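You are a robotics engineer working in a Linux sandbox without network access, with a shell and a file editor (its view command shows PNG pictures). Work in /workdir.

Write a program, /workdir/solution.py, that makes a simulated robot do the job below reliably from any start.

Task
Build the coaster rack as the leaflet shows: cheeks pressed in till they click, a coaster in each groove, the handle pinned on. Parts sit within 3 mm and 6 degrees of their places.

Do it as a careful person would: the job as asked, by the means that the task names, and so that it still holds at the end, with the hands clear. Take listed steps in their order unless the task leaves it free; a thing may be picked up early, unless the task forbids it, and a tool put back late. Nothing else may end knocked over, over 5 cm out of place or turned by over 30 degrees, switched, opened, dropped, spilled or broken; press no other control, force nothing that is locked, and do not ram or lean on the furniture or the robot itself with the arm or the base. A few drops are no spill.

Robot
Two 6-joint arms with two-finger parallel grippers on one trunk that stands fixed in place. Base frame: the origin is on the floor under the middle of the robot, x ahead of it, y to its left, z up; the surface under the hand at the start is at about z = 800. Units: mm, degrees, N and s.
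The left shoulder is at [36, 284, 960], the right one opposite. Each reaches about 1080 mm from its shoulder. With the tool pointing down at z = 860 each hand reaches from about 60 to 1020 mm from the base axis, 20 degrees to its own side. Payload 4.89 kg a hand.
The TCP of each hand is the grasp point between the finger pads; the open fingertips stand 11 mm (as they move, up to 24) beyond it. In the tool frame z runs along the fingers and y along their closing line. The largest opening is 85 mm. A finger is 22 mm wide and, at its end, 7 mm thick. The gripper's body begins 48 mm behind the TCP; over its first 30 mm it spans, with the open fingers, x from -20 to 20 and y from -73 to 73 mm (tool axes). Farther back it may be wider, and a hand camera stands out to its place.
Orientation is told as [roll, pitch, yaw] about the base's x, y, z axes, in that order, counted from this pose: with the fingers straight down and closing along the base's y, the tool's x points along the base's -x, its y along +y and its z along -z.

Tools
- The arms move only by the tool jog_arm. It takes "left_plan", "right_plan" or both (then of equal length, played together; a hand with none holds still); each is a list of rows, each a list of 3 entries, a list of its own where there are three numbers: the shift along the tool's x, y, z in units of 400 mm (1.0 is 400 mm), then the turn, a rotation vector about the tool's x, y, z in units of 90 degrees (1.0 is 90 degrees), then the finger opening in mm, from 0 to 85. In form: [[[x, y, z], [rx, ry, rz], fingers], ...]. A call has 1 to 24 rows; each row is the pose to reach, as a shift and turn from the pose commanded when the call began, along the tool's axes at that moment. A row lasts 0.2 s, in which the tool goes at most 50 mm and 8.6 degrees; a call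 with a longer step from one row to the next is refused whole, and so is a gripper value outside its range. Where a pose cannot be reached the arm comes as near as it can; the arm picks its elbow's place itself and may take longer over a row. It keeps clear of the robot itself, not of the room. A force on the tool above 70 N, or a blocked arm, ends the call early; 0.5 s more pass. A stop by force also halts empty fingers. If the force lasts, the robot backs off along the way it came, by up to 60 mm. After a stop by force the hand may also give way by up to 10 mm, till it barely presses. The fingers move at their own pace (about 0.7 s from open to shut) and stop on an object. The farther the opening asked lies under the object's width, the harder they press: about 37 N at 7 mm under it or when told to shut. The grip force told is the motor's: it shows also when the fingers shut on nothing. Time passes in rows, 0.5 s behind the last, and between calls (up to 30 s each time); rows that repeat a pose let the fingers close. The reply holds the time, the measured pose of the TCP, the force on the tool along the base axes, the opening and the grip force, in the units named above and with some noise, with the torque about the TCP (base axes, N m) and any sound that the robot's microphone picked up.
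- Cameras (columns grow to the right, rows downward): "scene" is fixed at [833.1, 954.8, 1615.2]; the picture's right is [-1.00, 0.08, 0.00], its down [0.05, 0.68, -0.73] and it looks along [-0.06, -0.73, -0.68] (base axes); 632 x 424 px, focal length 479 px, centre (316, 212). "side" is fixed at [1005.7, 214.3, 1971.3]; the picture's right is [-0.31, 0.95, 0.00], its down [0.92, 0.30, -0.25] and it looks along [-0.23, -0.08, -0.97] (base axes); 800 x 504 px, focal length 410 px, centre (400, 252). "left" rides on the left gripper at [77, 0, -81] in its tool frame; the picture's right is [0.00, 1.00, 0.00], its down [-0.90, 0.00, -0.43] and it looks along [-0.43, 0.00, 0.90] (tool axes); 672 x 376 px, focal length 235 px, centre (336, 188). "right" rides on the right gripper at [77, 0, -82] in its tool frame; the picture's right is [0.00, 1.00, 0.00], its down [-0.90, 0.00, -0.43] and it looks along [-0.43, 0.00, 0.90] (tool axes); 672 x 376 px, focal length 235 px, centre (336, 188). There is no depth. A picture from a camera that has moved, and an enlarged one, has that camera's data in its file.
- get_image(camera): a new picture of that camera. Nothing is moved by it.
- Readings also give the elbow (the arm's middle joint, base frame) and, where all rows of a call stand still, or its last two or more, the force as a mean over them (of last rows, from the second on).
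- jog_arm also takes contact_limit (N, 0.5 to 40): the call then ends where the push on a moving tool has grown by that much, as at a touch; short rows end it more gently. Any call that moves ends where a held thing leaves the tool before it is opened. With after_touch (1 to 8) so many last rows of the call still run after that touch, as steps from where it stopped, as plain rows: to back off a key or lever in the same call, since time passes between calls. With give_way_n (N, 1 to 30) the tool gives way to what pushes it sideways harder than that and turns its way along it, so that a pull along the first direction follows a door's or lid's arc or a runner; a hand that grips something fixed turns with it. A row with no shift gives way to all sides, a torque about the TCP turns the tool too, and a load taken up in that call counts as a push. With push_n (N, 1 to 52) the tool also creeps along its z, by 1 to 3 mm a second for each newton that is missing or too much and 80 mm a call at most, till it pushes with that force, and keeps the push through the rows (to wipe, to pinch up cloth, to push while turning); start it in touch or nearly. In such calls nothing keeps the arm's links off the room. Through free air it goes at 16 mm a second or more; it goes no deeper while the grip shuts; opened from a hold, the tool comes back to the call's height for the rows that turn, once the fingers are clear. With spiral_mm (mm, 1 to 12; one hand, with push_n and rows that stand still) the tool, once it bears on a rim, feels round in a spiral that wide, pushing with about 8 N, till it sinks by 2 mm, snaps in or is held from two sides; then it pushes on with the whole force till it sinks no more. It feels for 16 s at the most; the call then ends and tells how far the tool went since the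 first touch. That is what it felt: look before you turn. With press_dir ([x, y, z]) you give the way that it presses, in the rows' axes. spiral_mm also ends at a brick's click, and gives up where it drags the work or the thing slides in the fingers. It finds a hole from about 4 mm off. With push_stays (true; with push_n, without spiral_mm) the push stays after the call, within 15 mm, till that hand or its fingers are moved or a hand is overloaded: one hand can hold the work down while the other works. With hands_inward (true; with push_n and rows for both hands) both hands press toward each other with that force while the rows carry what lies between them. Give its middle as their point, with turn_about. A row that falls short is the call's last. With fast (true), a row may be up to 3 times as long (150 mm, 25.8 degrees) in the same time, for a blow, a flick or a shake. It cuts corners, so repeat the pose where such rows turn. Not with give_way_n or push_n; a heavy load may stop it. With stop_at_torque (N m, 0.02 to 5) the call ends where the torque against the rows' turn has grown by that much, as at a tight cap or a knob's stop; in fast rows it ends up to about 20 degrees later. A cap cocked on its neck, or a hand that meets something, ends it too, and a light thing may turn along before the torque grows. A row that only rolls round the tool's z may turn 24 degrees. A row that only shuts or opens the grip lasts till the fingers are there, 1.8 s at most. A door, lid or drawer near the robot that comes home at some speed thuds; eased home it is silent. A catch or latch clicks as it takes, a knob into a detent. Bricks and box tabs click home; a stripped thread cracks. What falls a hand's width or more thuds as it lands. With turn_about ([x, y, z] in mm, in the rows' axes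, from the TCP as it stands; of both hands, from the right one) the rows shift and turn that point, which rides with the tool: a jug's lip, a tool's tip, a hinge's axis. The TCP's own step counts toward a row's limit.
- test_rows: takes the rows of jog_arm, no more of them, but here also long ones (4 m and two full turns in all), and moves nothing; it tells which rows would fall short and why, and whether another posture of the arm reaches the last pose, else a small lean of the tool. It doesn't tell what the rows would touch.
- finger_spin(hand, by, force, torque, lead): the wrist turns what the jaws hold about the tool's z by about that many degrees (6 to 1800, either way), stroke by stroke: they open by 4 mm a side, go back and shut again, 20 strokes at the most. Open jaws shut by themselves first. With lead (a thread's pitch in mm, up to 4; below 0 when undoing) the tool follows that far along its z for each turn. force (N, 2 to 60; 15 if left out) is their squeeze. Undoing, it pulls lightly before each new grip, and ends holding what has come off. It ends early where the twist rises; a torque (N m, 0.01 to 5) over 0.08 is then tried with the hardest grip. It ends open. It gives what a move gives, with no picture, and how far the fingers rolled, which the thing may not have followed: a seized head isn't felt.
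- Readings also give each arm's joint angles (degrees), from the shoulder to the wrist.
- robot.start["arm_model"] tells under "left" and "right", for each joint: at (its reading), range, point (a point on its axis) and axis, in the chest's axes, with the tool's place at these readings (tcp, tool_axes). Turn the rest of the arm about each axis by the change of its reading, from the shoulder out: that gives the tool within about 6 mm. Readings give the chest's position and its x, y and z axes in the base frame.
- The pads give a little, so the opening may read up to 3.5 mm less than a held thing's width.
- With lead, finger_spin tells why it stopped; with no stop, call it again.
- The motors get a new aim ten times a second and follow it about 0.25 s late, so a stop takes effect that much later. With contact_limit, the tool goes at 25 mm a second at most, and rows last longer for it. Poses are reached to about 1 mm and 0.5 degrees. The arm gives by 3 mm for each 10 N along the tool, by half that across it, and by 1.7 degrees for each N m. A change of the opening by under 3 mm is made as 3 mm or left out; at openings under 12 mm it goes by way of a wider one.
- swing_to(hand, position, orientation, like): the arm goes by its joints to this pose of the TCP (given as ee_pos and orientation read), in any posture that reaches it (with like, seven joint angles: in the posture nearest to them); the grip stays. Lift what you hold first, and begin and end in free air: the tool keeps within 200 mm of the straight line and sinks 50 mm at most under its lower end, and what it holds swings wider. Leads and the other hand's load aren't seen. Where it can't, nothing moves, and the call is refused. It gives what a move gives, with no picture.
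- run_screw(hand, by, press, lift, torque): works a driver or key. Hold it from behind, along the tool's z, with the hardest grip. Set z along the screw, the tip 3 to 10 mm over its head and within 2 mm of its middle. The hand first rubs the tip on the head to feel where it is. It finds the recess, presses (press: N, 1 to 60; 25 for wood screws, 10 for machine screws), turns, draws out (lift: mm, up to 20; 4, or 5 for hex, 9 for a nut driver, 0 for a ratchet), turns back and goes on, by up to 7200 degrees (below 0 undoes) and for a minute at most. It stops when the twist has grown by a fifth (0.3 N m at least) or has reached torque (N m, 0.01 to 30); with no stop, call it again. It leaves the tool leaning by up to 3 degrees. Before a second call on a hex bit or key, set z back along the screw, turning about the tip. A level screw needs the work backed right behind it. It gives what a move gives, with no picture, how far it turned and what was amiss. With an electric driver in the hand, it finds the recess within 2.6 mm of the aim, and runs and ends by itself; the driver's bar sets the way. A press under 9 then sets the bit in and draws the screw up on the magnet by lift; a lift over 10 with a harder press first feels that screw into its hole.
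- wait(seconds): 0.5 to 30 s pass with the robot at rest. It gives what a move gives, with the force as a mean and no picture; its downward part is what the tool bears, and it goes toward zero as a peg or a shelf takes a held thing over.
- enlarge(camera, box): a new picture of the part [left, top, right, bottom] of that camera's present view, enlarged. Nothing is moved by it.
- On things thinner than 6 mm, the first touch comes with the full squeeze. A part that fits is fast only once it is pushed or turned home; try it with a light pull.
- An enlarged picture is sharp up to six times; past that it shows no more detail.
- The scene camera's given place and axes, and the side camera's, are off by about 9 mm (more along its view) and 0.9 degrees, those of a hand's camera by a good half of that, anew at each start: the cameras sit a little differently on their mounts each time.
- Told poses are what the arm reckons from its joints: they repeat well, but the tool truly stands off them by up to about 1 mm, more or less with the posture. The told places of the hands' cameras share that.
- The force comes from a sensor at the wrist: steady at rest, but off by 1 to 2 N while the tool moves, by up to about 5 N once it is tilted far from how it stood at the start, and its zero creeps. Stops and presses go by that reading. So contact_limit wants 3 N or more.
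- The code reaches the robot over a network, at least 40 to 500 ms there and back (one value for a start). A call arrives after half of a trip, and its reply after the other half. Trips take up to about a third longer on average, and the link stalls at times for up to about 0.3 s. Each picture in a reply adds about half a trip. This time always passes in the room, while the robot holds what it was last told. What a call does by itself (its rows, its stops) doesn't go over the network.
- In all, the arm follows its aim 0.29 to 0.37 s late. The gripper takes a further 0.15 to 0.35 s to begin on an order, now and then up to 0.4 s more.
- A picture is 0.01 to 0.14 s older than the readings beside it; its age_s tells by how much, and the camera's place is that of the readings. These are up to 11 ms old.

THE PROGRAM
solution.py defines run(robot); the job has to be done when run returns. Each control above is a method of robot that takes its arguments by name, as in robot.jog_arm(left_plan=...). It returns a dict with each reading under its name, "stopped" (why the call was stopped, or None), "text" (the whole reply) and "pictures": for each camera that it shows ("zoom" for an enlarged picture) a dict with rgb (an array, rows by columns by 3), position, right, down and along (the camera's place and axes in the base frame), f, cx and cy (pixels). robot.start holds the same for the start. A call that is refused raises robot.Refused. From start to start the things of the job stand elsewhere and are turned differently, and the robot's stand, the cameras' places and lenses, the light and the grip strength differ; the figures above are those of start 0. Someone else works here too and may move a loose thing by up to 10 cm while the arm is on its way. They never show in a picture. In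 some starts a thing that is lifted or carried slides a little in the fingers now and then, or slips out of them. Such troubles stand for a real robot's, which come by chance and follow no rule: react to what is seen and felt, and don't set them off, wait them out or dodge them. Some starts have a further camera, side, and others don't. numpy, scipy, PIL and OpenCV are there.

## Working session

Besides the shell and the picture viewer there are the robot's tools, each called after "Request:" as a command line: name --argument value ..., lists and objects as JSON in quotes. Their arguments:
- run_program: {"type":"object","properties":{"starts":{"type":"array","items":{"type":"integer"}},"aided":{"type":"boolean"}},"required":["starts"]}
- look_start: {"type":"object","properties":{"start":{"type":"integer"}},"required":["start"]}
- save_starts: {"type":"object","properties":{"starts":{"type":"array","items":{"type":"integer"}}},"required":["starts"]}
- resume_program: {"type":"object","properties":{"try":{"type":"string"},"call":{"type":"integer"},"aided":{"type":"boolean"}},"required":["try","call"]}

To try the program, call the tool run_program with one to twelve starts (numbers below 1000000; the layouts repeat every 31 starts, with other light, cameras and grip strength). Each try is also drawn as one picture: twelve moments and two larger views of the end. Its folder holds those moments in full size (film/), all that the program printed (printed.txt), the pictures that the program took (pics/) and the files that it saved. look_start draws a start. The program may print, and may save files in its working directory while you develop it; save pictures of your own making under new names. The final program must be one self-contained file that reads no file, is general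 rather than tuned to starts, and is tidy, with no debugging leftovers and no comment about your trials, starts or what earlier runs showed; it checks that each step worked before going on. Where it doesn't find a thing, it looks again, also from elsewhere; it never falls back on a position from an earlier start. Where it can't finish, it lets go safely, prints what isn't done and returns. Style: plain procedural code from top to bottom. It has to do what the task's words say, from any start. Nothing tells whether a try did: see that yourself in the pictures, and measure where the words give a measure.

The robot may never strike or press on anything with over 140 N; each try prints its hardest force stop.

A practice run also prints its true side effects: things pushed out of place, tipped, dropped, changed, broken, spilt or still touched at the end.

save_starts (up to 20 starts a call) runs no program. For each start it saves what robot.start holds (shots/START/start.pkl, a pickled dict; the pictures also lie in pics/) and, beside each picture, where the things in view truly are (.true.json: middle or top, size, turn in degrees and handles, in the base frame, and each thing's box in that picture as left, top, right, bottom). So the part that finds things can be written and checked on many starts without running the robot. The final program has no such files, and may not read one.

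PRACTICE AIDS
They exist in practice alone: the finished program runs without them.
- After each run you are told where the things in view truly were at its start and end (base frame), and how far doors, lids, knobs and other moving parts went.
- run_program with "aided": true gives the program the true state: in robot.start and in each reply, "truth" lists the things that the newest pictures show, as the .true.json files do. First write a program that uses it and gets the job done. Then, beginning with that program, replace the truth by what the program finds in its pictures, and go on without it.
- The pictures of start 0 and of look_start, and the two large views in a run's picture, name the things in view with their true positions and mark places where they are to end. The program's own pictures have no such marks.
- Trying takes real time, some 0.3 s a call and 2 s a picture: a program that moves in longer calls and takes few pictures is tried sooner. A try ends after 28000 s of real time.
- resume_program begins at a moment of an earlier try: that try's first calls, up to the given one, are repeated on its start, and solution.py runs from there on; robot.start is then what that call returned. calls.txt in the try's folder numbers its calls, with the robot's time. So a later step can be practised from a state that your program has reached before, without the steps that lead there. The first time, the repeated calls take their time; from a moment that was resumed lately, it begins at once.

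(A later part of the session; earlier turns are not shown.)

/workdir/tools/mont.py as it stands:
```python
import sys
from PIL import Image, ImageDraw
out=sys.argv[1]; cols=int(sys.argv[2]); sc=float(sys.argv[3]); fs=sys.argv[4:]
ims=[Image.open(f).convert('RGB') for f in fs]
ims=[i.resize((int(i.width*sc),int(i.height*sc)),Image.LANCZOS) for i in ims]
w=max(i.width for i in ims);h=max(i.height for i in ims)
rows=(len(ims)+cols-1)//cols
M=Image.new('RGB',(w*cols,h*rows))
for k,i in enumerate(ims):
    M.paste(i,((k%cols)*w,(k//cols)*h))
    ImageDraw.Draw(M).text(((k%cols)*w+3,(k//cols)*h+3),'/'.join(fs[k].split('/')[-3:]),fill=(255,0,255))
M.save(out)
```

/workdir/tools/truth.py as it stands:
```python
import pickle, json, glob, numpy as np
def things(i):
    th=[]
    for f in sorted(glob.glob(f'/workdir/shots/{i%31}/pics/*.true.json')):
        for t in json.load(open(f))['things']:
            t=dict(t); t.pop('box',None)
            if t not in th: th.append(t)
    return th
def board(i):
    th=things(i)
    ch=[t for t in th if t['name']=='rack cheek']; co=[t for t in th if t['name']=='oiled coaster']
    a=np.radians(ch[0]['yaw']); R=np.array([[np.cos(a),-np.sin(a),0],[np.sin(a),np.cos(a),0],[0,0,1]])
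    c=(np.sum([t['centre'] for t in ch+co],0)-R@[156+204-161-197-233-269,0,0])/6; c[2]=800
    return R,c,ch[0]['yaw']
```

```bash
cd /workdir; cat > tools/loose.py <<'E'
import sys; sys.path.insert(0,'/workdir/tools')
from truth import *
for i in range(31):
    R,c,yaw=board(i); o=[]
    for t in things(i):
        if t['name'] in('tusk pin','rack handle'):
            l=R.T@(np.array(t['centre'])-c)
            o.append(f"{t['name'][5]}({l[0]:.0f},{l[1]:.0f},{l[2]:.0f};{(t['yaw']-yaw+180)%360-180:.0f}/{t['tilt']})")
    print(i,int(yaw),c[:2].round().astype(int),*sorted(o))
E
python tools/loose.py
cat > lib2.py <<'E'
import numpy as np, pickle
from scipy.spatial.transform import Rotation as Rot
np.set_printoptions(suppress=True,linewidth=200,precision=2)
R0=np.diag([-1.,1.,-1.])
def rz(a): return Rot.from_euler('z',a,degrees=True).as_matrix()
def ry(a): return Rot.from_euler('y',a,degrees=True).as_matrix()
def rx(a): return Rot.from_euler('x',a,degrees=True).as_matrix()
class S: cmd={}; g={'left':85,'right':85}; out=[]
def note(r):
    if 'left_ee_pos' in r: S.r=r
    if 'truth' in r: S.truth=r['truth']
    return r
def init(robot):
    S.robot=robot; note(robot.start)
    for h in ('left','right'): S.cmd[h]=pose(h)
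def pose(h='left'):
    return np.array(S.r[h+'_ee_pos']), Rot.from_euler('xyz',S.r[h+'_orientation'],degrees=True).as_matrix()@R0
def move(p,R=None,g=None,h='left',step=40,hold=0,**kw):
    if g is None: g=S.g[h]
    S.g[h]=g
    if R is None: R=S.cmd[h][1]
    while True:
        p0,Rc=S.cmd[h]
        d=Rc.T@(np.array(p)-p0); w=Rot.from_matrix(Rc.T@R).as_rotvec(degrees=True)
        n=int(max(1,np.ceil(np.linalg.norm(d)/step),np.ceil(np.linalg.norm(w)/8)))
        m=min(n,24)
        rows=[[list(d*k/n/400),list(w*k/n/90),g] for k in range(1,m+1)]
        rows+= [rows[-1]]*min(hold,24-len(rows))
        r=note(S.robot.jog_arm(**{h+'_plan':rows},**kw))
        S.cmd[h]=(p0+Rc@d*m/n,Rc@Rot.from_rotvec(w*m/n,degrees=True).as_matrix())
        short=[k for k in r if 'out of reach' in k or 'short' in k]
        if short: print('SHORT',h,short,r[short[0]],pose(h)[0],p)
        if r['stopped'] or short: S.cmd[h]=pose(h); return r
        if n<=24: return r
def zoom(box,cam='left'):
    return S.robot.enlarge(camera=cam,box=[int(v) for v in box])['pictures']['zoom']
def proj(c,P):
    d=np.asarray(P,float)-c['position']
    z=d@c['along']
    return np.stack([c['cx']+c['f']*(d@c['right'])/z,c['cy']+c['f']*(d@c['down'])/z],-1)
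def snap(P,k,cam='left'):
    if cam=='left':
        p,R=pose(); c=dict(position=p+R@[77,0,-81],right=R[:,1],down=R@[-.9024,0,-.4309],along=R@[-.4309,0,.9024],f=234.8,cx=336,cy=188)
    else: c=S.robot.start['pictures'][cam]
    u=proj(c,P); hw=np.array([c['cx'],c['cy']]); u=np.clip(u,hw/k,2*hw-hw/k)
    z=zoom([*(u-hw/k),*(u+hw/k)],cam); S.out.append((pose(),z)); return z
def show(tag,r=None):
    r=r or S.r
    extra={k:v for k,v in r.items() if not k.startswith(('left_','right_','chest')) and k not in('text','pictures','truth','t') and 'joints allow' not in k and v is not None}
    print(tag,r['t'],'at',S.RB.T@(pose()[0]-S.B),'cmd',S.RB.T@(S.cmd['left'][0]-S.B),'F',S.RB.T@np.array(r['left_wrist_force']),'w',r['left_gripper_width'],extra)
def tr(name):
    for t in S.truth:
        if name in t['name']: print('    true',t['name'],S.RB.T@(np.array(t['centre'])-S.B),t['yaw'],t['tilt'])
E
cat > ex7.py <<'E'
def run(robot):
    init(robot)
    S.RB=RB=rz(-135); S.B=B=np.array([756.7,56.7,800.])
    W=lambda *l: B+RB@np.array(l,float)
    p,R=pose('right'); move([p[0],p[1]-60,1200],R,85,'right'); move([330,-620,1230],rz(-40)@R,85,'right'); move([60,-800,1230],rz(-80)@R,85,'right'); print(S.r['right_joint angles'],S.r['right_elbow'])
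    R=RB@rz(90)@R0
    for x0,x1 in ((156,-79),(204,79)):
        move(W(x0,0,230),R,26)
        move(W(x0,0,143),hold=1,step=25)
        move(W(x0,0,143),g=0,hold=1); show('grip')
        move(W(x0,0,200),step=20); move(W(x1,-28,200),step=30); move(W(x1,-28,165),hold=1,step=20); show('above')
        r=move(W(x1,-28,145),step=3,contact_limit=5); show('touch')
        for z in (148,146,144,143,142,141,140,139,138,137):
            r=move(W(x1,-28,z),step=1,hold=2); show('press')
            if r.get('heard'): break
        move(W(x1,-28,149),hold=1); show('relax')
        move(S.cmd['left'][0],g=26,hold=1); move(W(x1,-28,230))
    Rt=RB@rx(12)@rz(90)@R0
    for x0,x1 in ((-161,45),(-197,15),(-233,-15),(-269,-45)):
        tip=np.array([0,-31,107-22.]); tcp=tip-RB.T@Rt[:,2]*24
        move(W(x0,0,130)+RB@tcp,Rt,22)
        move(W(x0,0,0)+RB@tcp,hold=1,step=20)
        move(S.cmd['left'][0],g=0,hold=1)
        move(W(x0,0,170)+RB@tcp,step=20); move(W(x1,-28,170)+RB@tcp,step=30); move(W(x1,-28,25)+RB@tcp,hold=1,step=20)
        r=move(W(x1,-28,0)+RB@tcp,step=5,contact_limit=4); show('touch')
        move(W(x1,-28,5.5)+RB@tcp,hold=1)
        move(S.cmd['left'][0],g=17,hold=1); move(W(x1,-28,130)+RB@tcp,step=15)
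    Rp=RB@rz(180)@R0
    move(W(0,64,240),Rp,56); move(W(0,64,80),step=30); r=move(W(0,64,22-3+22.5),step=10,hold=1,contact_limit=8); show('at handle')
    move(S.cmd['left'][0],g=0,hold=1); show('grip')
    move(W(0,64,230),step=20); snap(W(0,64,200),1)
    z=135-3+22.5
    move(W(0,-28,z+60),Rp); move(W(0,-28,z+40),hold=1); show('above'); snap(W(79,-28,175),3); snap(W(0,-28,175),1)
    r=move(W(0,-28,z-5),step=3,contact_limit=5); show('touch'); snap(W(79,-28,140),3)
    for dz in (0,-1,-2,-3,-4,-6):
        move(W(0,-28,z+dz),hold=2); show('press')
    move(W(0,-28,z),hold=1); show('relax')
    move(S.cmd['left'][0],g=56,hold=1); move(W(0,-28,250),step=20)
    snap(W(0,-28,140),1); tr('handle')
    for cen,yaw,side in ((np.array([347,18,7.]),-92,1),(np.array([189,71,16.]),127,-1)):
        Rn=RB@rz(yaw+180)@ry(7)
        head=W(*cen)-Rn@[18,0,0]
        flip=side<0
        Rg=Rn@rz(180)@R0 if flip else Rn@R0
        Rg=Rn@R0 if side>0 else Rn@rz(180)@R0
        g=head+Rn@[-3,0,-4+24]
        move(W(250,-28,260),RB@rz(90)@R0); move(g+[0,0,200],Rg,30); move(g+Rn@[0,0,40],step=25); r=move(g,step=10,hold=1,contact_limit=8); show('at pin')
        move(S.cmd['left'][0],g=0,hold=1); show('grip'); snap(pose()[0]+pose()[1]@[0,0,19],1)
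        move(g+[0,0,220],step=20); snap(pose()[0]+pose()[1]@[0,0,19],2)
        Rp=RB@rz(180 if side>0 else 0)@Rn.T@Rg
        z=145.6-4+24
        move(W(side*160,-28,250),RB@rz(90)@R0); move(W(side*160,-28,250),Rp); move(W(side*150,-28,z),hold=1); show('before'); snap(W(side*110,-28,145),2); snap(W(side*95,-28,145),6,'scene')
        for x in (144,141,138,136,134,132,130,127,124,120,116,112,110,108,107,106,105,104,103,102):
            r=move(W(side*x,-28,z),hold=2); show(x)
            if abs((RB.T@r['left_wrist_force'])[0])>8: break
        snap(W(side*95,-28,145),2); snap(W(side*95,-28,145),6,'scene')
        move(pose()[0],hold=1); move(S.cmd['left'][0],g=26,hold=1); move(W(side*110,-28,260),step=15); tr('pin')
    snap(W(0,-28,100),4,'scene'); snap(W(0,-28,100),6,'side')
    pickle.dump(S.out,open('ex7.pkl','wb'))
E
cat lib2.py ex7.py > solution.py; python -c "
import sys; sys.path.insert(0,'tools')
from truth import *; print(board(1))"
```

```text
0 -135 [686 -14] h(186,108,12;-169/9) p(303,-64,13;-31/11) p(376,42,7;-84/7)
1 -135 [756  57] h(0,65,22;0/0) p(188,72,16;127/7) p(347,18,7;-92/7)
2 -135 [686 -85] h(11,-101,13;-3/15) p(271,59,17;24/0) p(311,-92,12;147/21)
3 -90 [395 425] h(-203,111,12;6/10) p(197,83,15;-76/10) p(281,106,7;170/90)
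4 -135 [756  56] h(5,83,22;-19/0) p(267,-125,7;28/90) p(269,105,11;124/8)
5 -90 [445 525] h(0,64,22;0/0) p(232,-65,16;-49/7) p(344,6,7;-114/7)
6 -135 [721 -49] h(-0,65,22;0/0) p(167,58,16;159/7) p(288,-5,16;-137/7)
7 -135 [686 -85] h(6,84,22;-159/0) p(292,-71,16;-108/7) p(372,93,7;-104/7)
8 -90 [445 425] h(58,106,16;-15/19) p(208,81,15;-82/10) p(272,99,12;124/10)
9 -135 [756 -14] h(-0,64,22;0/0) p(355,31,7;-111/7) p(75,-105,7;10/7)
10 -90 [445 525] h(0,64,22;0/0) p(237,-55,16;-102/7) p(269,100,12;-92/21)
11 -90 [445 525] h(-45,60,22;176/0) p(151,-70,16;87/7) p(319,79,11;-166/18)
12 -135 [686 -14] h(-18,45,22;-5/0) p(262,-83,15;56/9) p(354,53,7;-149/7)
13 -135 [721  21] h(87,107,14;179/23) p(321,2,11;-170/17) p(58,-91,15;27/10)
14 -135 [756 -14] h(-0,64,22;0/0) p(148,-111,11;69/18) p(283,93,15;-22/11)
15 -135 [686 -14] h(48,100,16;0/30) p(272,-101,11;-29/90) p(301,141,7;-105/7)
16 -135 [721 -50] h(-102,104,17;173/11) p(269,-71,16;4/7) p(359,18,7;51/7)
17 -135 [756 -14] h(19,44,22;-1/0) p(223,-74,16;-104/7) p(282,-4,16;52/7)
18 -90 [395 475] h(0,64,22;0/0) p(214,70,16;127/7) p(305,94,9;131/126)
19 -135 [686 -14] h(-31,81,22;174/0) p(230,-83,16;-135/7) p(350,76,7;-141/7)
20 -90 [445 475] h(85,99,17;-21/17) p(198,-110,7;1/90) p(355,37,7;58/7)
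21 -90 [445 525] h(203,65,17;1/6) p(147,-111,11;129/19) p(351,11,7;63/7)
22 -135 [721 -50] h(-25,78,22;-156/0) p(-11,-99,12;-99/10) p(278,-16,16;162/7)
23 -135 [756  56] h(-22,83,22;172/0) p(199,98,12;100/10) p(363,10,7;-89/7)
24 -90 [445 525] h(138,112,12;-7/10) p(288,116,7;-33/90) p(93,-116,7;-179/90)
25 -135 [686 -14] h(-59,86,22;178/4) p(350,28,7;-89/7) p(98,-107,7;4/7)
26 -135 [721  21] h(-0,64,22;0/0) p(190,79,16;164/7) p(331,-5,7;150/90)
27 -135 [721  21] h(-26,57,22;171/0) p(233,91,14;-102/16) p(351,71,7;-34/7)
28 -135 [721 -49] h(27,83,22;177/0) p(230,-17,16;91/7) p(329,38,7;82/7)
29 -135 [650 -50] h(105,109,13;166/8) p(116,-101,12;103/21) p(312,35,11;20/8)
30 -90 [445 475] h(-39,102,15;0/27) p(276,-20,16;-26/7) p(352,6,7;39/7)
(array([[-0.70710678,  0.70710678,  0.        ],
       [-0.70710678, -0.70710678,  0.        ],
       [ 0.        ,  0.        ,  1.        ]]), array([756.40776823,  56.74110157, 800.        ]), -135.0)
```

Request:
run_program --starts '[1]' --aided true

```text
start 1: the program ran to its end; ended at 267 s after 163 calls; force stops 2, the hardest at 70 N; side effects: none; picture: runs/012_start1/film.png
truly, at the start (base frame, mm): oiled coaster middle [947.0, 247.0, 859.0], turned -135.0 degrees; oiled coaster middle [921.0, 222.0, 859.0], turned -135.0 degrees; oiled coaster middle [896.0, 196.0, 859.0], turned -135.0 degrees; oiled coaster middle [870.0, 171.0, 859.0], turned -135.0 degrees; tusk pin middle [674.0, -127.0, 816.0], turned -8.0 degrees; tusk pin middle [524.0, -201.0, 807.0], turned 133.0 degrees; rack handle middle [802.0, 11.0, 822.0], turned -135.0 degrees; rack cheek middle [646.0, -54.0, 884.0], turned -135.0 degrees; rack cheek middle [612.0, -88.0, 884.0], turned -135.0 degrees; rack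 foot middle [737.0, 77.0, 819.0], turned -135.0 degrees; rack kit board middle [757.0, 57.0, 811.0], turned -135.0 degrees; clamp pad middle [702.0, -255.0, 830.0], slid to -0.0 (shut 0.0, open 30.0)
truly, at the end (base frame, mm): oiled coaster middle [769.0, 108.0, 864.0], turned -135.0 degrees; oiled coaster middle [751.0, 84.0, 864.0], turned -135.0 degrees; oiled coaster middle [729.0, 63.0, 864.0], turned -135.0 degrees; oiled coaster middle [704.0, 46.0, 864.0], turned -135.0 degrees; tusk pin middle [781.0, 197.0, 815.0], turned -49.0 degrees; tusk pin middle [507.0, -40.0, 811.0], turned 96.0 degrees; rack handle middle [802.0, 11.0, 822.0], turned -135.0 degrees; rack cheek middle [793.0, 133.0, 890.0], turned -135.0 degrees; rack cheek middle [681.0, 21.0, 890.0], turned -135.0 degrees; rack foot middle [737.0, 77.0, 819.0], turned -135.0 degrees; rack kit board middle [756.0, 56.0, 811.0], turned -135.0 degrees; pine blank middle [1004.0, -17.0, 834.0], turned -133.0 degrees; pine blank middle [1003.0, -17.0, 822.0], turned -133.0 degrees; pine blank middle [1003.0, -17.0, 810.0], turned -135.0 degrees; pine blank middle [1082.0, 66.0, 834.0], turned -134.0 degrees; blue parts box middle [1043.0, 25.0, 822.0], turned -135.0 degrees
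truly, parts that move: clamp pad slides from 0 (shut) to 30 (open) mm: -0 at the start, -0 to -0 on the way, -0 at the end; press platen slides from 0 (shut) to 70 (open) mm: -0 at the start, -0 to -0 on the way, -0 at the end; fittings drawer slides from 0 (shut) to 340 (open) mm: 0 at the start, 0 to 0 on the way, 0 at the end; transfer pusher slides from 0 (shut) to 122 (open) mm: -0 at the start, -0 to -0 on the way, -0 at the end
.3 ] cmd [-134.   -28.   165.6] F [-0.28  0.42  0.2 ] w 16.0 {'stops so far': '2, the hardest at 70 N'}
132 241.6 at [-132.09  -29.42  162.8 ] cmd [-132.   -28.   165.6] F [-0.21  0.49 -0.3 ] w 16.0 {'stops so far': '2, the hardest at 70 N'}
130 243.0 at [-130.89  -29.63  162.8 ] cmd [-130.   -28.   165.6] F [-1.91  0.78  0.  ] w 16.0 {'stops so far': '2, the hardest at 70 N'}
127 244.3 at [-129.19  -29.77  163.5 ] cmd [-127.   -28.   165.6] F [-4.88  0.21  1.3 ] w 16.0 {'stops so far': '2, the hardest at 70 N'}
124 245.7 at [-126.43  -29.42  164.2 ] cmd [-124.   -28.   165.6] F [-7.14 -0.35  2.4 ] w 16.0 {'stops so far': '2, the hardest at 70 N'}
120 247.3 at [-122.47  -29.98  163.9 ] cmd [-120.   -28.   165.6] F [-6.01  0.49  3.  ] w 16.0 {'stops so far': '2, the hardest at 70 N'}
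116 248.7 at [-118.09  -29.84  163.9 ] cmd [-116.   -28.   165.6] F [-5.37  1.13  1.8 ] w 16.0 {'stops so far': '2, the hardest at 70 N'}
112 250.0 at [-113.49  -29.91  163.7 ] cmd [-112.   -28.   165.6] F [-4.81  0.    1.4 ] w 16.0 {'stops so far': '2, the hardest at 70 N'}
110 251.4 at [-111.86  -29.98  164.4 ] cmd [-110.   -28.   165.6] F [-4.88  0.21  1.5 ] w 16.0 {'stops so far': '2, the hardest at 70 N'}
108 252.7 at [-109.11  -29.63  163.8 ] cmd [-108.   -28.   165.6] F [-4.03  0.92  1.6 ] w 16.0 {'stops so far': '2, the hardest at 70 N'}
107 254.1 at [-108.68  -29.63  164.  ] cmd [-107.   -28.   165.6] F [-4.45  0.78  1.9 ] w 16.0 {'stops so far': '2, the hardest at 70 N'}
106 255.5 at [-106.99  -29.49  163.5 ] cmd [-106.   -28.   165.6] F [-3.75  0.92  1.7 ] w 16.0 {'stops so far': '2, the hardest at 70 N'}
105 256.9 at [-106.56  -29.49  163.4 ] cmd [-105.   -28.   165.6] F [-4.45  1.06  1.8 ] w 16.0 {'stops so far': '2, the hardest at 70 N'}
104 258.2 at [-105.71  -29.49  163.  ] cmd [-104.   -28.   165.6] F [-4.53  1.13  1.9 ] w 16.0 {'stops so far': '2, the hardest at 70 N'}
103 259.6 at [-104.37  -29.7   163.4 ] cmd [-103.   -28.   165.6] F [-3.82  0.85  1.3 ] w 16.0 {'stops so far': '2, the hardest at 70 N'}
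102 260.9 at [-103.59  -29.63  163.4 ] cmd [-102.   -28.   165.6] F [-4.31  1.2   1.6 ] w 16.0 {'stops so far': '2, the hardest at 70 N'}
    true tusk pin [-116.39  -82.02   15.  ] -49.0 170
    true tusk pin [ 244.94 -108.19   11.  ] 96.0 90
    true pine blank [-122.75  226.98   34.  ] -133.0 0
    true pine blank [-122.05  226.27   22.  ] -133.0 0
    true pine blank [-122.05  226.27   10.  ] -135.0 0
    true pine blank [-236.6   223.45   34.  ] -134.0 0
```

```bash
cd /workdir; grep -v "true pine\|^1[0-4][0-9] " runs/012_start1/printed.txt | cut -c1-230 | head -70
```

```text
[-35.2, -26.7, 0.0, 98.8, 72.4, 90.0, -8.8] [-91.8, -304.2, 1340.1]
grip 10.8 at [156.27   0.14 143.1 ] cmd [156.   0. 143.] F [0.   0.28 0.7 ] w 12.0 {'stops so far': '2, the hardest at 70 N'}
above 15.9 at [-79.2  -28.14 164.9 ] cmd [-79. -28. 165.] F [0.14 0.14 0.  ] w 12.0 {'stops so far': '2, the hardest at 70 N'}
touch 18.1 at [-78.77 -28.14 150.3 ] cmd [-78.77 -28.14 150.3 ] F [-0.28  0.28  0.9 ] w 12.0 {'stopped': "stopped in row 7 (left hand): the force on the tool changed by as much as was asked; the commanded pose now lies on the row'
press 19.8 at [-78.77 -28.14 150.2 ] cmd [-79. -28. 148.] F [-0.07  0.07  4.4 ] w 12.0 {'stops so far': '2, the hardest at 70 N'}
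press 21.4 at [-78.7  -28.07 150.1 ] cmd [-79. -28. 146.] F [-0.   -0.42  8.3 ] w 12.0 {'stops so far': '2, the hardest at 70 N'}
press 23.0 at [-78.7  -27.79 150.  ] cmd [-79. -28. 144.] F [ 0.42 -0.57 11.9 ] w 12.0 {'stops so far': '2, the hardest at 70 N'}
press 24.4 at [-78.77 -27.58 150.  ] cmd [-79. -28. 143.] F [-0.   -0.85 13.7 ] w 12.0 {'stops so far': '2, the hardest at 70 N'}
press 25.9 at [-78.91 -27.15 149.9 ] cmd [-79. -28. 142.] F [ 0.64 -0.49 15.2 ] w 12.0 {'stops so far': '2, the hardest at 70 N'}
press 27.3 at [-78.77 -27.15 148.8 ] cmd [-79. -28. 141.] F [ 0.64 -1.77 15.6 ] w 12.0 {'heard': 'snap', 'stops so far': '2, the hardest at 70 N'}
relax 28.4 at [-78.77 -27.58 149.  ] cmd [-79. -28. 149.] F [-0.35  0.64  1.4 ] w 12.0 {'stops so far': '2, the hardest at 70 N'}
grip 37.1 at [204.     0.07 143.3 ] cmd [204.  -0. 143.] F [-0.49  0.64  0.7 ] w 12.0 {'stops so far': '2, the hardest at 70 N'}
above 41.6 at [ 78.7  -27.65 165.1 ] cmd [ 79. -28. 165.] F [0.   0.42 0.1 ] w 12.0 {'stops so far': '2, the hardest at 70 N'}
touch 43.9 at [ 78.91 -27.72 150.6 ] cmd [ 78.91 -27.72 150.6 ] F [0.07 0.64 1.  ] w 12.0 {'stopped': "stopped in row 7 (left hand): the force on the tool changed by as much as was asked; the commanded pose now lies on the row's l
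press 45.6 at [ 78.91 -27.58 150.4 ] cmd [ 79. -28. 148.] F [ 0.64 -0.49  6.6 ] w 12.0 {'stops so far': '2, the hardest at 70 N'}
press 47.2 at [ 79.05 -27.58 150.3 ] cmd [ 79. -28. 146.] F [-0.35 -0.21 10.2 ] w 12.0 {'stops so far': '2, the hardest at 70 N'}
press 48.8 at [ 78.98 -27.37 150.3 ] cmd [ 79. -28. 144.] F [-0.35 -0.35 12.3 ] w 12.0 {'stops so far': '2, the hardest at 70 N'}
press 50.1 at [ 78.98 -27.51 150.2 ] cmd [ 79. -28. 143.] F [ 0.28 -0.57 14.1 ] w 12.0 {'stops so far': '2, the hardest at 70 N'}
press 51.5 at [ 79.48 -27.44 149.5 ] cmd [ 79. -28. 142.] F [-0.   -0.57 13.8 ] w 12.0 {'heard': 'snap', 'stops so far': '2, the hardest at 70 N'}
relax 52.7 at [ 79.2  -27.58 149.6 ] cmd [ 79. -28. 149.] F [2.26 1.7  2.8 ] w 12.0 {'stops so far': '2, the hardest at 70 N'}
touch 71.2 at [ 45.11 -63.78 113.3 ] cmd [ 45.11 -63.78 113.3 ] F [-0.07  0.92  1.1 ] w 12.0 {'stopped': "stopped in row 5 (left hand): the force on the tool changed by as much as was asked; the commanded pose now lies on the row'
touch 91.8 at [ 14.64 -64.42 112.9 ] cmd [ 14.64 -64.42 112.9 ] F [0.21 0.78 1.3 ] w 12.0 {'stopped': "stopped in row 5 (left hand): the force on the tool changed by as much as was asked; the commanded pose now lies on the row's l
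touch 112.8 at [-14.71 -63.64 113.5 ] cmd [-14.71 -63.64 113.5 ] F [0.49 1.2  1.  ] w 12.0 {'stopped': "stopped in row 5 (left hand): the force on the tool changed by as much as was asked; the commanded pose now lies on the row's 
touch 133.8 at [-45.33 -63.43 113.5 ] cmd [-45.33 -63.43 113.5 ] F [0.42 0.42 1.6 ] w 12.0 {'stopped': "stopped in row 5 (left hand): the force on the tool changed by as much as was asked; the commanded pose now lies on the row's 
at handle 145.3 at [ 0.35 63.29 85.3 ] cmd [ 0.35 63.29 85.3 ] F [0.14 0.71 4.1 ] w 56.4 {'stopped': "stopped in row 2 (left hand): the force on the tool changed by as much as was asked; the commanded pose now lies on the row's li
grip 147.2 at [ 0.57 63.36 84.8 ] cmd [ 0.35 63.29 85.3 ] F [0.07 0.35 0.5 ] w 0.0 {'stops so far': '2, the hardest at 70 N'}
above 154.1 at [ -0.28 -30.26 192.2 ] cmd [  0.  -28.  194.5] F [-0.14  0.85  0.4 ] w 0.0 {'stops so far': '2, the hardest at 70 N'}
touch 158.3 at [ -0.35 -29.34 147.2 ] cmd [  0.  -28.  149.5] F [ 0.71  0.28 -0.1 ] w 0.0 {'stops so far': '2, the hardest at 70 N'}
press 159.9 at [ -0.49 -29.2  152.2 ] cmd [  0.  -28.  154.5] F [ 0.07  0.64 -0.2 ] w 0.0 {'stops so far': '2, the hardest at 70 N'}
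press 161.3 at [ -0.28 -29.13 151.2 ] cmd [  0.  -28.  153.5] F [0.   0.42 0.1 ] w 0.0 {'stops so far': '2, the hardest at 70 N'}
press 162.6 at [ -0.42 -29.27 150.4 ] cmd [  0.  -28.  152.5] F [-0.49  0.49  0.4 ] w 0.0 {'stops so far': '2, the hardest at 70 N'}
press 164.0 at [ -0.35 -29.34 149.3 ] cmd [  0.  -28.  151.5] F [-0.49  0.64  0.3 ] w 0.0 {'stops so far': '2, the hardest at 70 N'}
press 165.4 at [ -0.42 -29.27 148.1 ] cmd [  0.  -28.  150.5] F [-0.42  0.42  0.4 ] w 0.0 {'stops so far': '2, the hardest at 70 N'}
press 166.8 at [ -0.14 -29.27 146.4 ] cmd [  0.  -28.  148.5] F [0.   0.57 0.6 ] w 0.0 {'stops so far': '2, the hardest at 70 N'}
relax 167.9 at [ -0.21 -29.06 152.5 ] cmd [  0.  -28.  154.5] F [0.   0.28 0.  ] w 0.0 {'stops so far': '2, the hardest at 70 N'}
    true rack handle [ 0.28 64.35 22.  ] -135.0 0
at pin 181.1 at [346.98   0.78  29.4 ] cmd [346.36  -0.39  29.41] F [0.35 0.78 0.6 ] w 30.4 {'stops so far': '2, the hardest at 70 N'}
grip 182.9 at [347.05   0.71  29.5 ] cmd [346.36  -0.39  29.41] F [0.21 0.64 1.  ] w 16.0 {'stops so far': '2, the hardest at 70 N'}
before 192.8 at [150.33 -29.27 164.4 ] cmd [150.  -28.  165.6] F [0.   0.57 0.2 ] w 16.0 {'stops so far': '2, the hardest at 70 N'}
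    true tusk pin [188.37  71.42  16.  ] -8.0 7
    true tusk pin [ 244.23 -108.89   11.  ] 96.0 90
at pin 220.6 at [178.47  85.84  39.1 ] cmd [177.92  85.7   38.41] F [0.35 0.92 0.2 ] w 30.0 {'stops so far': '2, the hardest at 70 N'}
grip 222.3 at [178.54  85.77  39.2 ] cmd [177.92  85.7   38.41] F [-0.07  0.64  0.3 ] w 16.0 {'stops so far': '2, the hardest at 70 N'}
before 233.0 at [-150.26  -29.63  162.9 ] cmd [-150.   -28.   165.6] F [-0.42  0.57  0.3 ] w 16.0 {'stops so far': '2, the hardest at 70 N'}
    true tusk pin [-116.39  -82.02   15.  ] -49.0 170
    true tusk pin [ 244.94 -108.19   11.  ] 96.0 90
```

View /workdir/runs/012_start1/film.png

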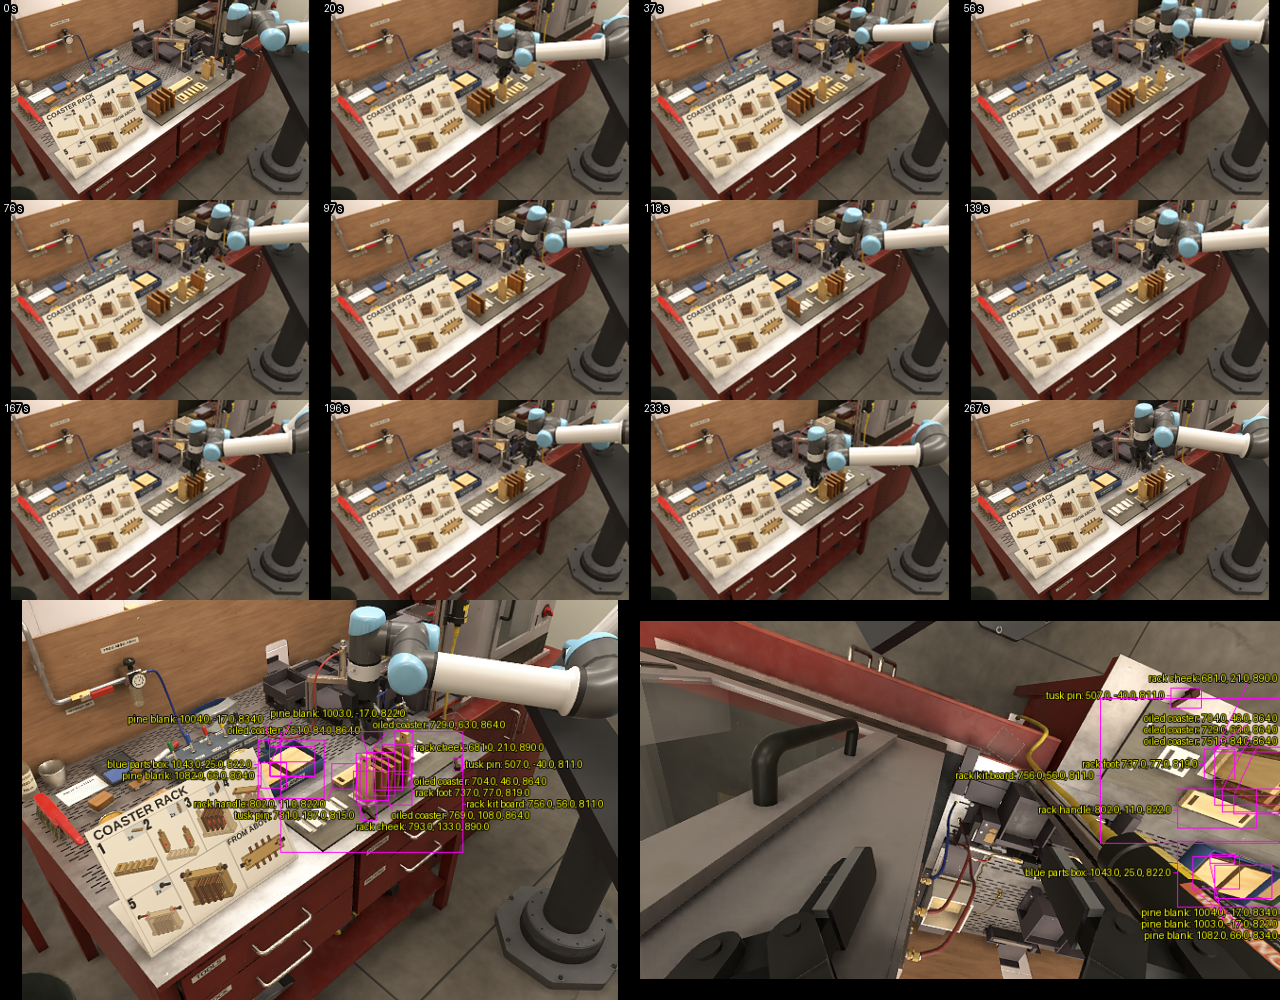

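```bash
cd /workdir; grep -m1 "^touch" runs/012_start1/printed.txt | cut -c100-700; grep "^at handle" runs/012_start1/printed.txt | cut -c100-700;  head -8 runs/012_start1/calls.txt; sed -n '/^before 192/,/true/p' runs/012_start1/printed.txt | cut -c1-110; python tools/mont.py view/a.png 3 0.8 shots/{1,2,3,5,14,20}/pics/000_side.png
```

```text
ped': "stopped in row 7 (left hand): the force on the tool changed by as much as was asked; the commanded pose now lies on the row's line, as far along as the tool got", 'stops so far': '2, the hardest at 70 N', 'stopped in row 7 (left hand)': "the force on the tool changed by as much as was asked; the commanded pose now lies on the row's line, as far along as the tool got"}
: "stopped in row 2 (left hand): the force on the tool changed by as much as was asked; the commanded pose now lies on the row's line, as far along as the tool got", 'stops so far': '2, the hardest at 70 N', 'stopped in row 2 (left hand)': "the force on the tool changed by as much as was asked; the commanded pose now lies on the row's line, as far along as the tool got"}
1 1.2 s jog_arm
2 3.5 s jog_arm
3 4.5 s jog_arm
4 7.3 s jog_arm
5 9.0 s jog_arm
6 10.8 s jog_arm
7 12.2 s jog_arm
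8 14.6 s jog_arm
before 192.8 at [150.33 -29.27 164.4 ] cmd [150.  -28.  165.6] F [0.   0.57 0.2 ] w 16.0 {'stops so far': '2, 
144 194.6 at [143.47 -29.06 164.5 ] cmd [144.  -28.  165.6] F [0.64 0.92 0.2 ] w 16.0 {'stops so far': '2, the
141 196.0 at [140.71 -29.13 164.5 ] cmd [141.  -28.  165.6] F [ 0.71  0.57 -0.1 ] w 16.0 {'stops so far': '2, 
138 197.3 at [137.96 -29.2  164.5 ] cmd [138.  -28.  165.6] F [ 0.42  0.14 -0.3 ] w 16.0 {'stops so far': '2, 
136 198.7 at [136.61 -29.42 164.5 ] cmd [136.  -28.  165.6] F [ 1.06  0.92 -0.1 ] w 16.0 {'stops so far': '2, 
134 200.1 at [133.64 -29.42 164.5 ] cmd [134.  -28.  165.6] F [0.64 0.49 0.1 ] w 16.0 {'stops so far': '2, the
132 201.4 at [132.23 -29.27 164.5 ] cmd [132.  -28.  165.6] F [ 0.35  0.35 -0.1 ] w 16.0 {'stops so far': '2, 
130 202.8 at [129.9  -28.64 164.5 ] cmd [130.  -28.  165.6] F [0.85 0.42 0.1 ] w 16.0 {'stops so far': '2, the
127 204.2 at [128.69 -28.71 164.9 ] cmd [127.  -28.  165.6] F [3.89 0.07 2.  ] w 16.0 {'stops so far': '2, the
124 205.6 at [127.14 -28.85 165.6 ] cmd [124.  -28.  165.6] F [ 8.13 -0.07  3.  ] w 16.0 {'stops so far': '2, 
    true tusk pin [188.37  71.42  16.  ] -8.0 7
```

View /workdir/view/a.png

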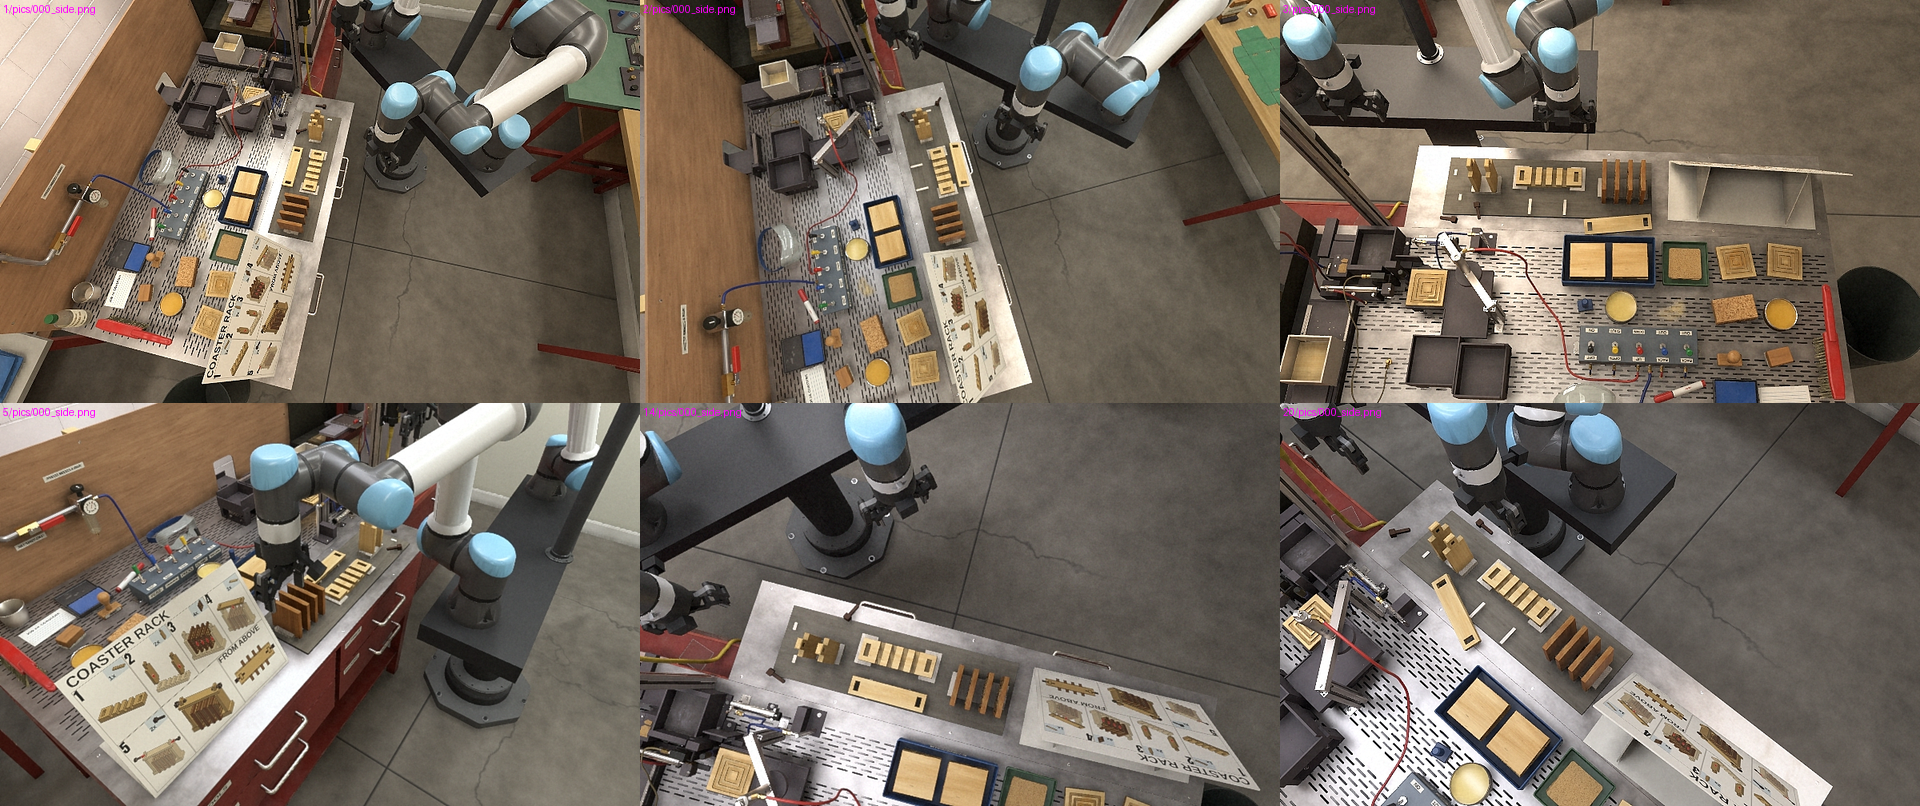

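```bash
cd /workdir; python - <<'E'
s=open('lib2.py').read()
a=s.index("        S.cmd[h]=(p0+Rc@d*m/n"); b=s.index("def zoom")
s=s[:a]+'''        pe,Re=p0+Rc@d*m/n,Rc@Rot.from_rotvec(w*m/n,degrees=True).as_matrix()
        short=[k for k in r if 'out of reach' in k or 'short' in k]
        pm,Rm=pose(h)
        if short: print('SHORT',h,short,r[short[0]],pose(h)[0],p); S.cmd[h]=pose(h); return r
        if r['stopped']:
            u=(pe-p0)/np.linalg.norm(pe-p0); S.cmd[h]=(p0+u*(u@(pm-p0)),Rc); return r
        S.cmd[h]=(pe,Re)
        if free:
            e=Rot.from_matrix(Re.T@Rm).as_rotvec(degrees=True)
            print('   sync',(pm-pe).round(2),e.round(2))
            k=1 if np.linalg.norm(pm-pe)>1.2 or np.linalg.norm(e)>.6 else .4
            S.cmd[h]=(pe+k*(pm-pe),Re@Rot.from_rotvec(k*e,degrees=True).as_matrix())
        if n<=24: return r
'''+s[b:]
s=s.replace("hold=0,**kw):","hold=0,free=False,**kw):\n    if free: hold=max(hold,2)")
s=s.replace("and v is not None}","and v is not None and not k.startswith('stopped ')}\n    extra={k:str(v)[:30] for k,v in extra.items()}")
open('lib2.py','w').write(s)
E
cat > ex8.py <<'E'
def run(robot):
    init(robot)
    S.RB=RB=rz(-135); S.B=B=np.array([756.5,56.6,800.])
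    W=lambda *l: B+RB@np.array(l,float)
    p,R=pose('right'); move([p[0],p[1],1180],R,85,'right'); move([160,-230,1180],R,85,'right'); print(S.r['right_joint angles'],S.r['right_elbow'],S.r['right_ee_pos'])
    R=RB@rz(90)@R0
    for x0,x1 in ((156,-79),(204,79)):
        move(W(x0,0,230),R,26,free=True)
        move(W(x0,0,143),hold=1,step=25)
        move(W(x0,0,143),g=0,hold=1)
        move(W(x0,0,200),step=20); move(W(x1,-28,200),step=30); move(W(x1,-28,165),free=True,step=20)
        r=move(W(x1,-28,145),step=3,contact_limit=5); show('touch')
        r=move(W(x1,-28,137),step=1,hold=2); show('press')
        move(W(x1,-28,149),hold=1)
        move(S.cmd['left'][0],g=26,hold=1); move(W(x1,-28,230),free=True)
    Rp=RB@rz(180)@R0
    move(W(0,64,240),Rp,56,free=True); snap(W(0,0,20),1); move(W(0,64,80),step=30); r=move(W(0,64,22-3+22.5),step=10,hold=1,contact_limit=8); show('at handle')
    move(S.cmd['left'][0],g=0,hold=1); show('grip')
    move(W(0,64,230),step=20); snap(W(0,64,200),1)
    Rs=RB@rz(90)@R0
    move(W(180,64,230)); move(W(180,-10,230),Rs);move(W(180,-10,70),free=True); move(W(180,-10,35),step=3,contact_limit=4); show('staged'); zs=(RB.T@(pose()[0]-B))[2]
    move(S.cmd['left'][0],g=56,hold=1); move(W(180,-10,230),free=True); snap(W(180,0,20),1); tr('handle')
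    Rt=RB@rx(12)@rz(90)@R0
    for x0,x1 in ((-161,45),(-197,15),(-233,-15),(-269,-45)):
        tip=np.array([0,-31,107-22.]); tcp=tip-RB.T@Rt[:,2]*24
        move(W(x0,0,130)+RB@tcp,Rt,22,free=True)
        move(W(x0,0,0)+RB@tcp,hold=1,step=20)
        move(S.cmd['left'][0],g=0,hold=1)
        move(W(x0,0,170)+RB@tcp,step=20); move(W(x1,-28,170)+RB@tcp,step=30); move(W(x1,-28,25)+RB@tcp,free=True,step=20)
        r=move(W(x1,-28,0)+RB@tcp,step=5,contact_limit=4); show('touch')
        move(W(x1,-28,5.5)+RB@tcp,hold=1)
        move(S.cmd['left'][0],g=17,hold=1); move(W(x1,-28,130)+RB@tcp,step=15,free=True)
    move(W(180,-10,240),Rs,56,free=True); move(W(180,-10,zs),step=20,hold=1); move(S.cmd['left'][0],g=0,hold=1); show('grip')
    move(W(180,-10,230),step=20)
    z=135-3+22.5
    move(W(0,-28,z+70),Rp,free=True); move(W(0,-28,z+40),free=True); show('above'); snap(W(79,-28,175),3); snap(W(0,-28,175),1)
    r=move(W(0,-28,z-5),step=3,contact_limit=5); show('touch'); snap(W(79,-28,140),3)
    for dz in (0,-2,-4):
        move(W(0,-28,z+dz),hold=2); show('press')
    move(W(0,-28,z),hold=1); show('relax')
    move(S.cmd['left'][0],g=56,hold=1); move(W(0,-28,250),step=20,free=True)
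    snap(W(0,-28,140),1); tr('handle')
    for cen,yaw,side in ((np.array([347,18,7.]),-92,1),(np.array([189,71,16.]),127,-1)):
        Rn=RB@rz(yaw+180)@ry(7)
        head=W(*cen)-Rn@[18,0,0]
        Rg=Rn@R0 if side>0 else Rn@rz(180)@R0
        g=head+Rn@[-3,0,-4+24]
        move(W(250,-28,260),RB@rz(90)@R0); move(g+[0,0,200],Rg,30,free=True); move(g+Rn@[0,0,40],step=25,free=True); r=move(g,step=10,hold=1,contact_limit=8); show('at pin')
        move(S.cmd['left'][0],g=0,hold=1); show('grip'); snap(pose()[0]+pose()[1]@[0,0,19],1)
        move(g+[0,0,220],step=20); snap(pose()[0]+pose()[1]@[0,0,19],3)
        Rp=RB@rz(180 if side>0 else 0)@Rn.T@Rg
        z=145.6-4+24
        move(W(side*160,-28,250),RB@rz(90)@R0); move(W(side*160,-28,250),Rp,free=True); move(W(side*150,-28,z),free=True);  move(W(side*140,-28,z),free=True); show('before'); snap(W(side*110,-28,145),3); snap(W(side*95,-28,145),6,'scene')
        for x in (134,132,130,128,126,124,120,116,112,110,108,107,106,105,104,103,102):
            r=move(W(side*x,-28,z),hold=2); show(x)
            if abs((RB.T@r['left_wrist_force'])[0])>8: break
        snap(W(side*95,-28,145),3); snap(W(side*95,-28,145),6,'scene')
        move(pose()[0],hold=1); move(S.cmd['left'][0],g=26,hold=1); move(W(side*110,-28,260),step=15); tr('tusk')
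    snap(W(0,-28,100),4,'scene'); snap(W(0,-28,100),6,'side')
    pickle.dump(S.out,open('ex8.pkl','wb'))
E
cat lib2.py ex8.py > solution.py
```

```text
(no output)
```

Request:
run_program --starts '[1]' --aided true

```text
start 1: the program ran to its end; ended at 298 s after 169 calls; force stops 0; side effects: none; picture: runs/013_start1/film.png
truly, at the start (base frame, mm): oiled coaster middle [947.0, 247.0, 859.0], turned -135.0 degrees; oiled coaster middle [921.0, 222.0, 859.0], turned -135.0 degrees; oiled coaster middle [896.0, 196.0, 859.0], turned -135.0 degrees; oiled coaster middle [870.0, 171.0, 859.0], turned -135.0 degrees; tusk pin middle [674.0, -127.0, 816.0], turned -8.0 degrees; tusk pin middle [524.0, -201.0, 807.0], turned 133.0 degrees; rack handle middle [802.0, 11.0, 822.0], turned -135.0 degrees; rack cheek middle [646.0, -54.0, 884.0], turned -135.0 degrees; rack cheek middle [612.0, -88.0, 884.0], turned -135.0 degrees; rack foot middle [737.0, 77.0, 819.0], turned -135.0 degrees; rack kit board middle [757.0, 57.0, 811.0], turned -135.0 degrees; clamp pad middle [702.0, -255.0, 830.0], slid to -0.0 (shut 0.0, open 30.0)
truly, at the end (base frame, mm): oiled coaster middle [769.0, 109.0, 864.0], turned -135.0 degrees; oiled coaster middle [748.0, 87.0, 864.0], turned -135.0 degrees; oiled coaster middle [726.0, 66.0, 864.0], turned -135.0 degrees; oiled coaster middle [706.0, 44.0, 864.0], turned -135.0 degrees; tusk pin middle [796.0, 136.0, 945.0], turned 45.0 degrees; tusk pin middle [677.0, 16.0, 945.0], turned -135.0 degrees; rack handle middle [737.0, 76.0, 935.0], turned -135.0 degrees; rack cheek middle [793.0, 132.0, 890.0], turned -135.0 degrees; rack cheek middle [681.0, 21.0, 890.0], turned -135.0 degrees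; rack foot middle [737.0, 76.0, 819.0], turned -135.0 degrees; rack kit board middle [757.0, 57.0, 811.0], turned -135.0 degrees; pine blank middle [1004.0, -17.0, 834.0], turned -133.0 degrees; pine blank middle [1003.0, -17.0, 822.0], turned -133.0 degrees; pine blank middle [1003.0, -17.0, 810.0], turned -135.0 degrees; pine blank middle [1082.0, 66.0, 834.0], turned -134.0 degrees; blue parts box middle [1043.0, 25.0, 822.0], turned -135.0 degrees
truly, parts that move: clamp pad slides from 0 (shut) to 30 (open) mm: -0 at the start, -0 to -0 on the way, -0 at the end; press platen slides from 0 (shut) to 70 (open) mm: -0 at the start, -0 to -0 on the way, -0 at the end; fittings drawer slides from 0 (shut) to 340 (open) mm: 0 at the start, 0 to 0 on the way, 0 at the end; packing drawer slides from 0 (shut) to 340 (open) mm: 0 at the start, 0 to 0 on the way, 0 at the end; transfer pusher slides from 0 (shut) to 122 (open) mm: -0 at the start, -0 to -0 on the way, -0 at the end
-0.1 ] w 16.0 {}
102 238.7 at [103.38 -27.29 165.9 ] cmd [102.  -28.  165.6] F [ 4.74 -0.21  0.8 ] w 16.0 {}
    true tusk pin [188.16  71.49  16.  ] -8.0 7
    true tusk pin [ 83.51 -27.51 145.  ] -135.0 0
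   sync [ 0.61  0.01 -0.41] [0.21 0.   0.1 ]
   sync [ 0.24 -0.07  0.39] [0.24 0.   0.16]
at pin 254.5 at [177.63  85.14  38.2 ] cmd [177.92  85.7   38.41] F [-0.35  0.35  0.4 ] w 30.0 {}
grip 256.3 at [177.63  85.14  38.3 ] cmd [177.92  85.7   38.41] F [-0.35  0.35  0.4 ] w 16.0 {}
   sync [-0.44  0.06  0.4 ] [-0.2 -0.   0.1]
   sync [ 0.03 -0.27 -0.1 ] [-0.12 -0.    0.16]
   sync [-0.4   0.31 -0.3 ] [-0.07 -0.    0.1 ]
before 268.9 at [-139.94  -28.5   165.3 ] cmd [-139.97  -28.2   165.48] F [-0.14  0.42  0.1 ] w 16.0 {}
134 270.7 at [-134.35  -28.43  165.3 ] cmd [-134.   -28.   165.6] F [-0.21  0.49  0.5 ] w 16.0 {}
132 272.1 at [-132.23  -27.58  165.1 ] cmd [-132.   -28.   165.6] F [-0.35  0.07 -0.3 ] w 16.0 {}
130 273.4 at [-130.25  -28.    165.2 ] cmd [-130.   -28.   165.6] F [-0.28  0.42 -0.2 ] w 16.0 {}
128 274.8 at [-128.69  -27.86  165.2 ] cmd [-128.   -28.   165.6] F [-0.64  0.07 -0.2 ] w 16.0 {}
126 276.2 at [-126.43  -28.    165.3 ] cmd [-126.   -28.   165.6] F [-0.64  0.78 -0.2 ] w 16.0 {}
124 277.5 at [-124.88  -28.    165.2 ] cmd [-124.   -28.   165.6] F [-0.42  0.   -0.2 ] w 16.0 {}
120 278.9 at [-120.42  -27.93  165.2 ] cmd [-120.   -28.   165.6] F [-0.21  0.35 -0.1 ] w 16.0 {}
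116 280.3 at [-115.89  -27.93  165.2 ] cmd [-116.   -28.   165.6] F [-0.07  0.49  0.5 ] w 16.0 {}
112 281.6 at [-112.15  -28.14  165.3 ] cmd [-112.   -28.   165.6] F [-0.49  0.64  0.5 ] w 16.0 {}
110 283.0 at [-109.96  -27.79  165.2 ] cmd [-110.   -28.   165.6] F [-0.64  0.35  0.2 ] w 16.0 {}
108 284.4 at [-108.05  -28.43  165.1 ] cmd [-108.   -28.   165.6] F [-0.71  0.57  0.6 ] w 16.0 {}
107 285.8 at [-107.34  -27.58  165.2 ] cmd [-107.   -28.   165.6] F [-0.21  0.49  0.  ] w 16.0 {}
106 287.2 at [-106.56  -28.35  165.4 ] cmd [-106.   -28.   165.6] F [-0.57  0.57  0.4 ] w 16.0 {}
105 288.6 at [-105.15  -28.5   165.1 ] cmd [-105.   -28.   165.6] F [-0.49  0.35  0.5 ] w 16.0 {}
104 289.9 at [-104.79  -27.58  165.3 ] cmd [-104.   -28.   165.6] F [-1.13  0.42  0.2 ] w 16.0 {}
103 291.3 at [-103.87  -28.21  165.3 ] cmd [-103.   -28.   165.6] F [-1.63  0.64  0.3 ] w 16.0 {}
102 292.7 at [-103.45  -28.21  165.3 ] cmd [-102.   -28.   165.6] F [-3.04  1.06  0.3 ] w 16.0 {}
    true tusk pin [-84.07 -28.21 145.  ] 45.0 0
    true tusk pin [ 84.92 -27.51 145.  ] -135.0 0
```

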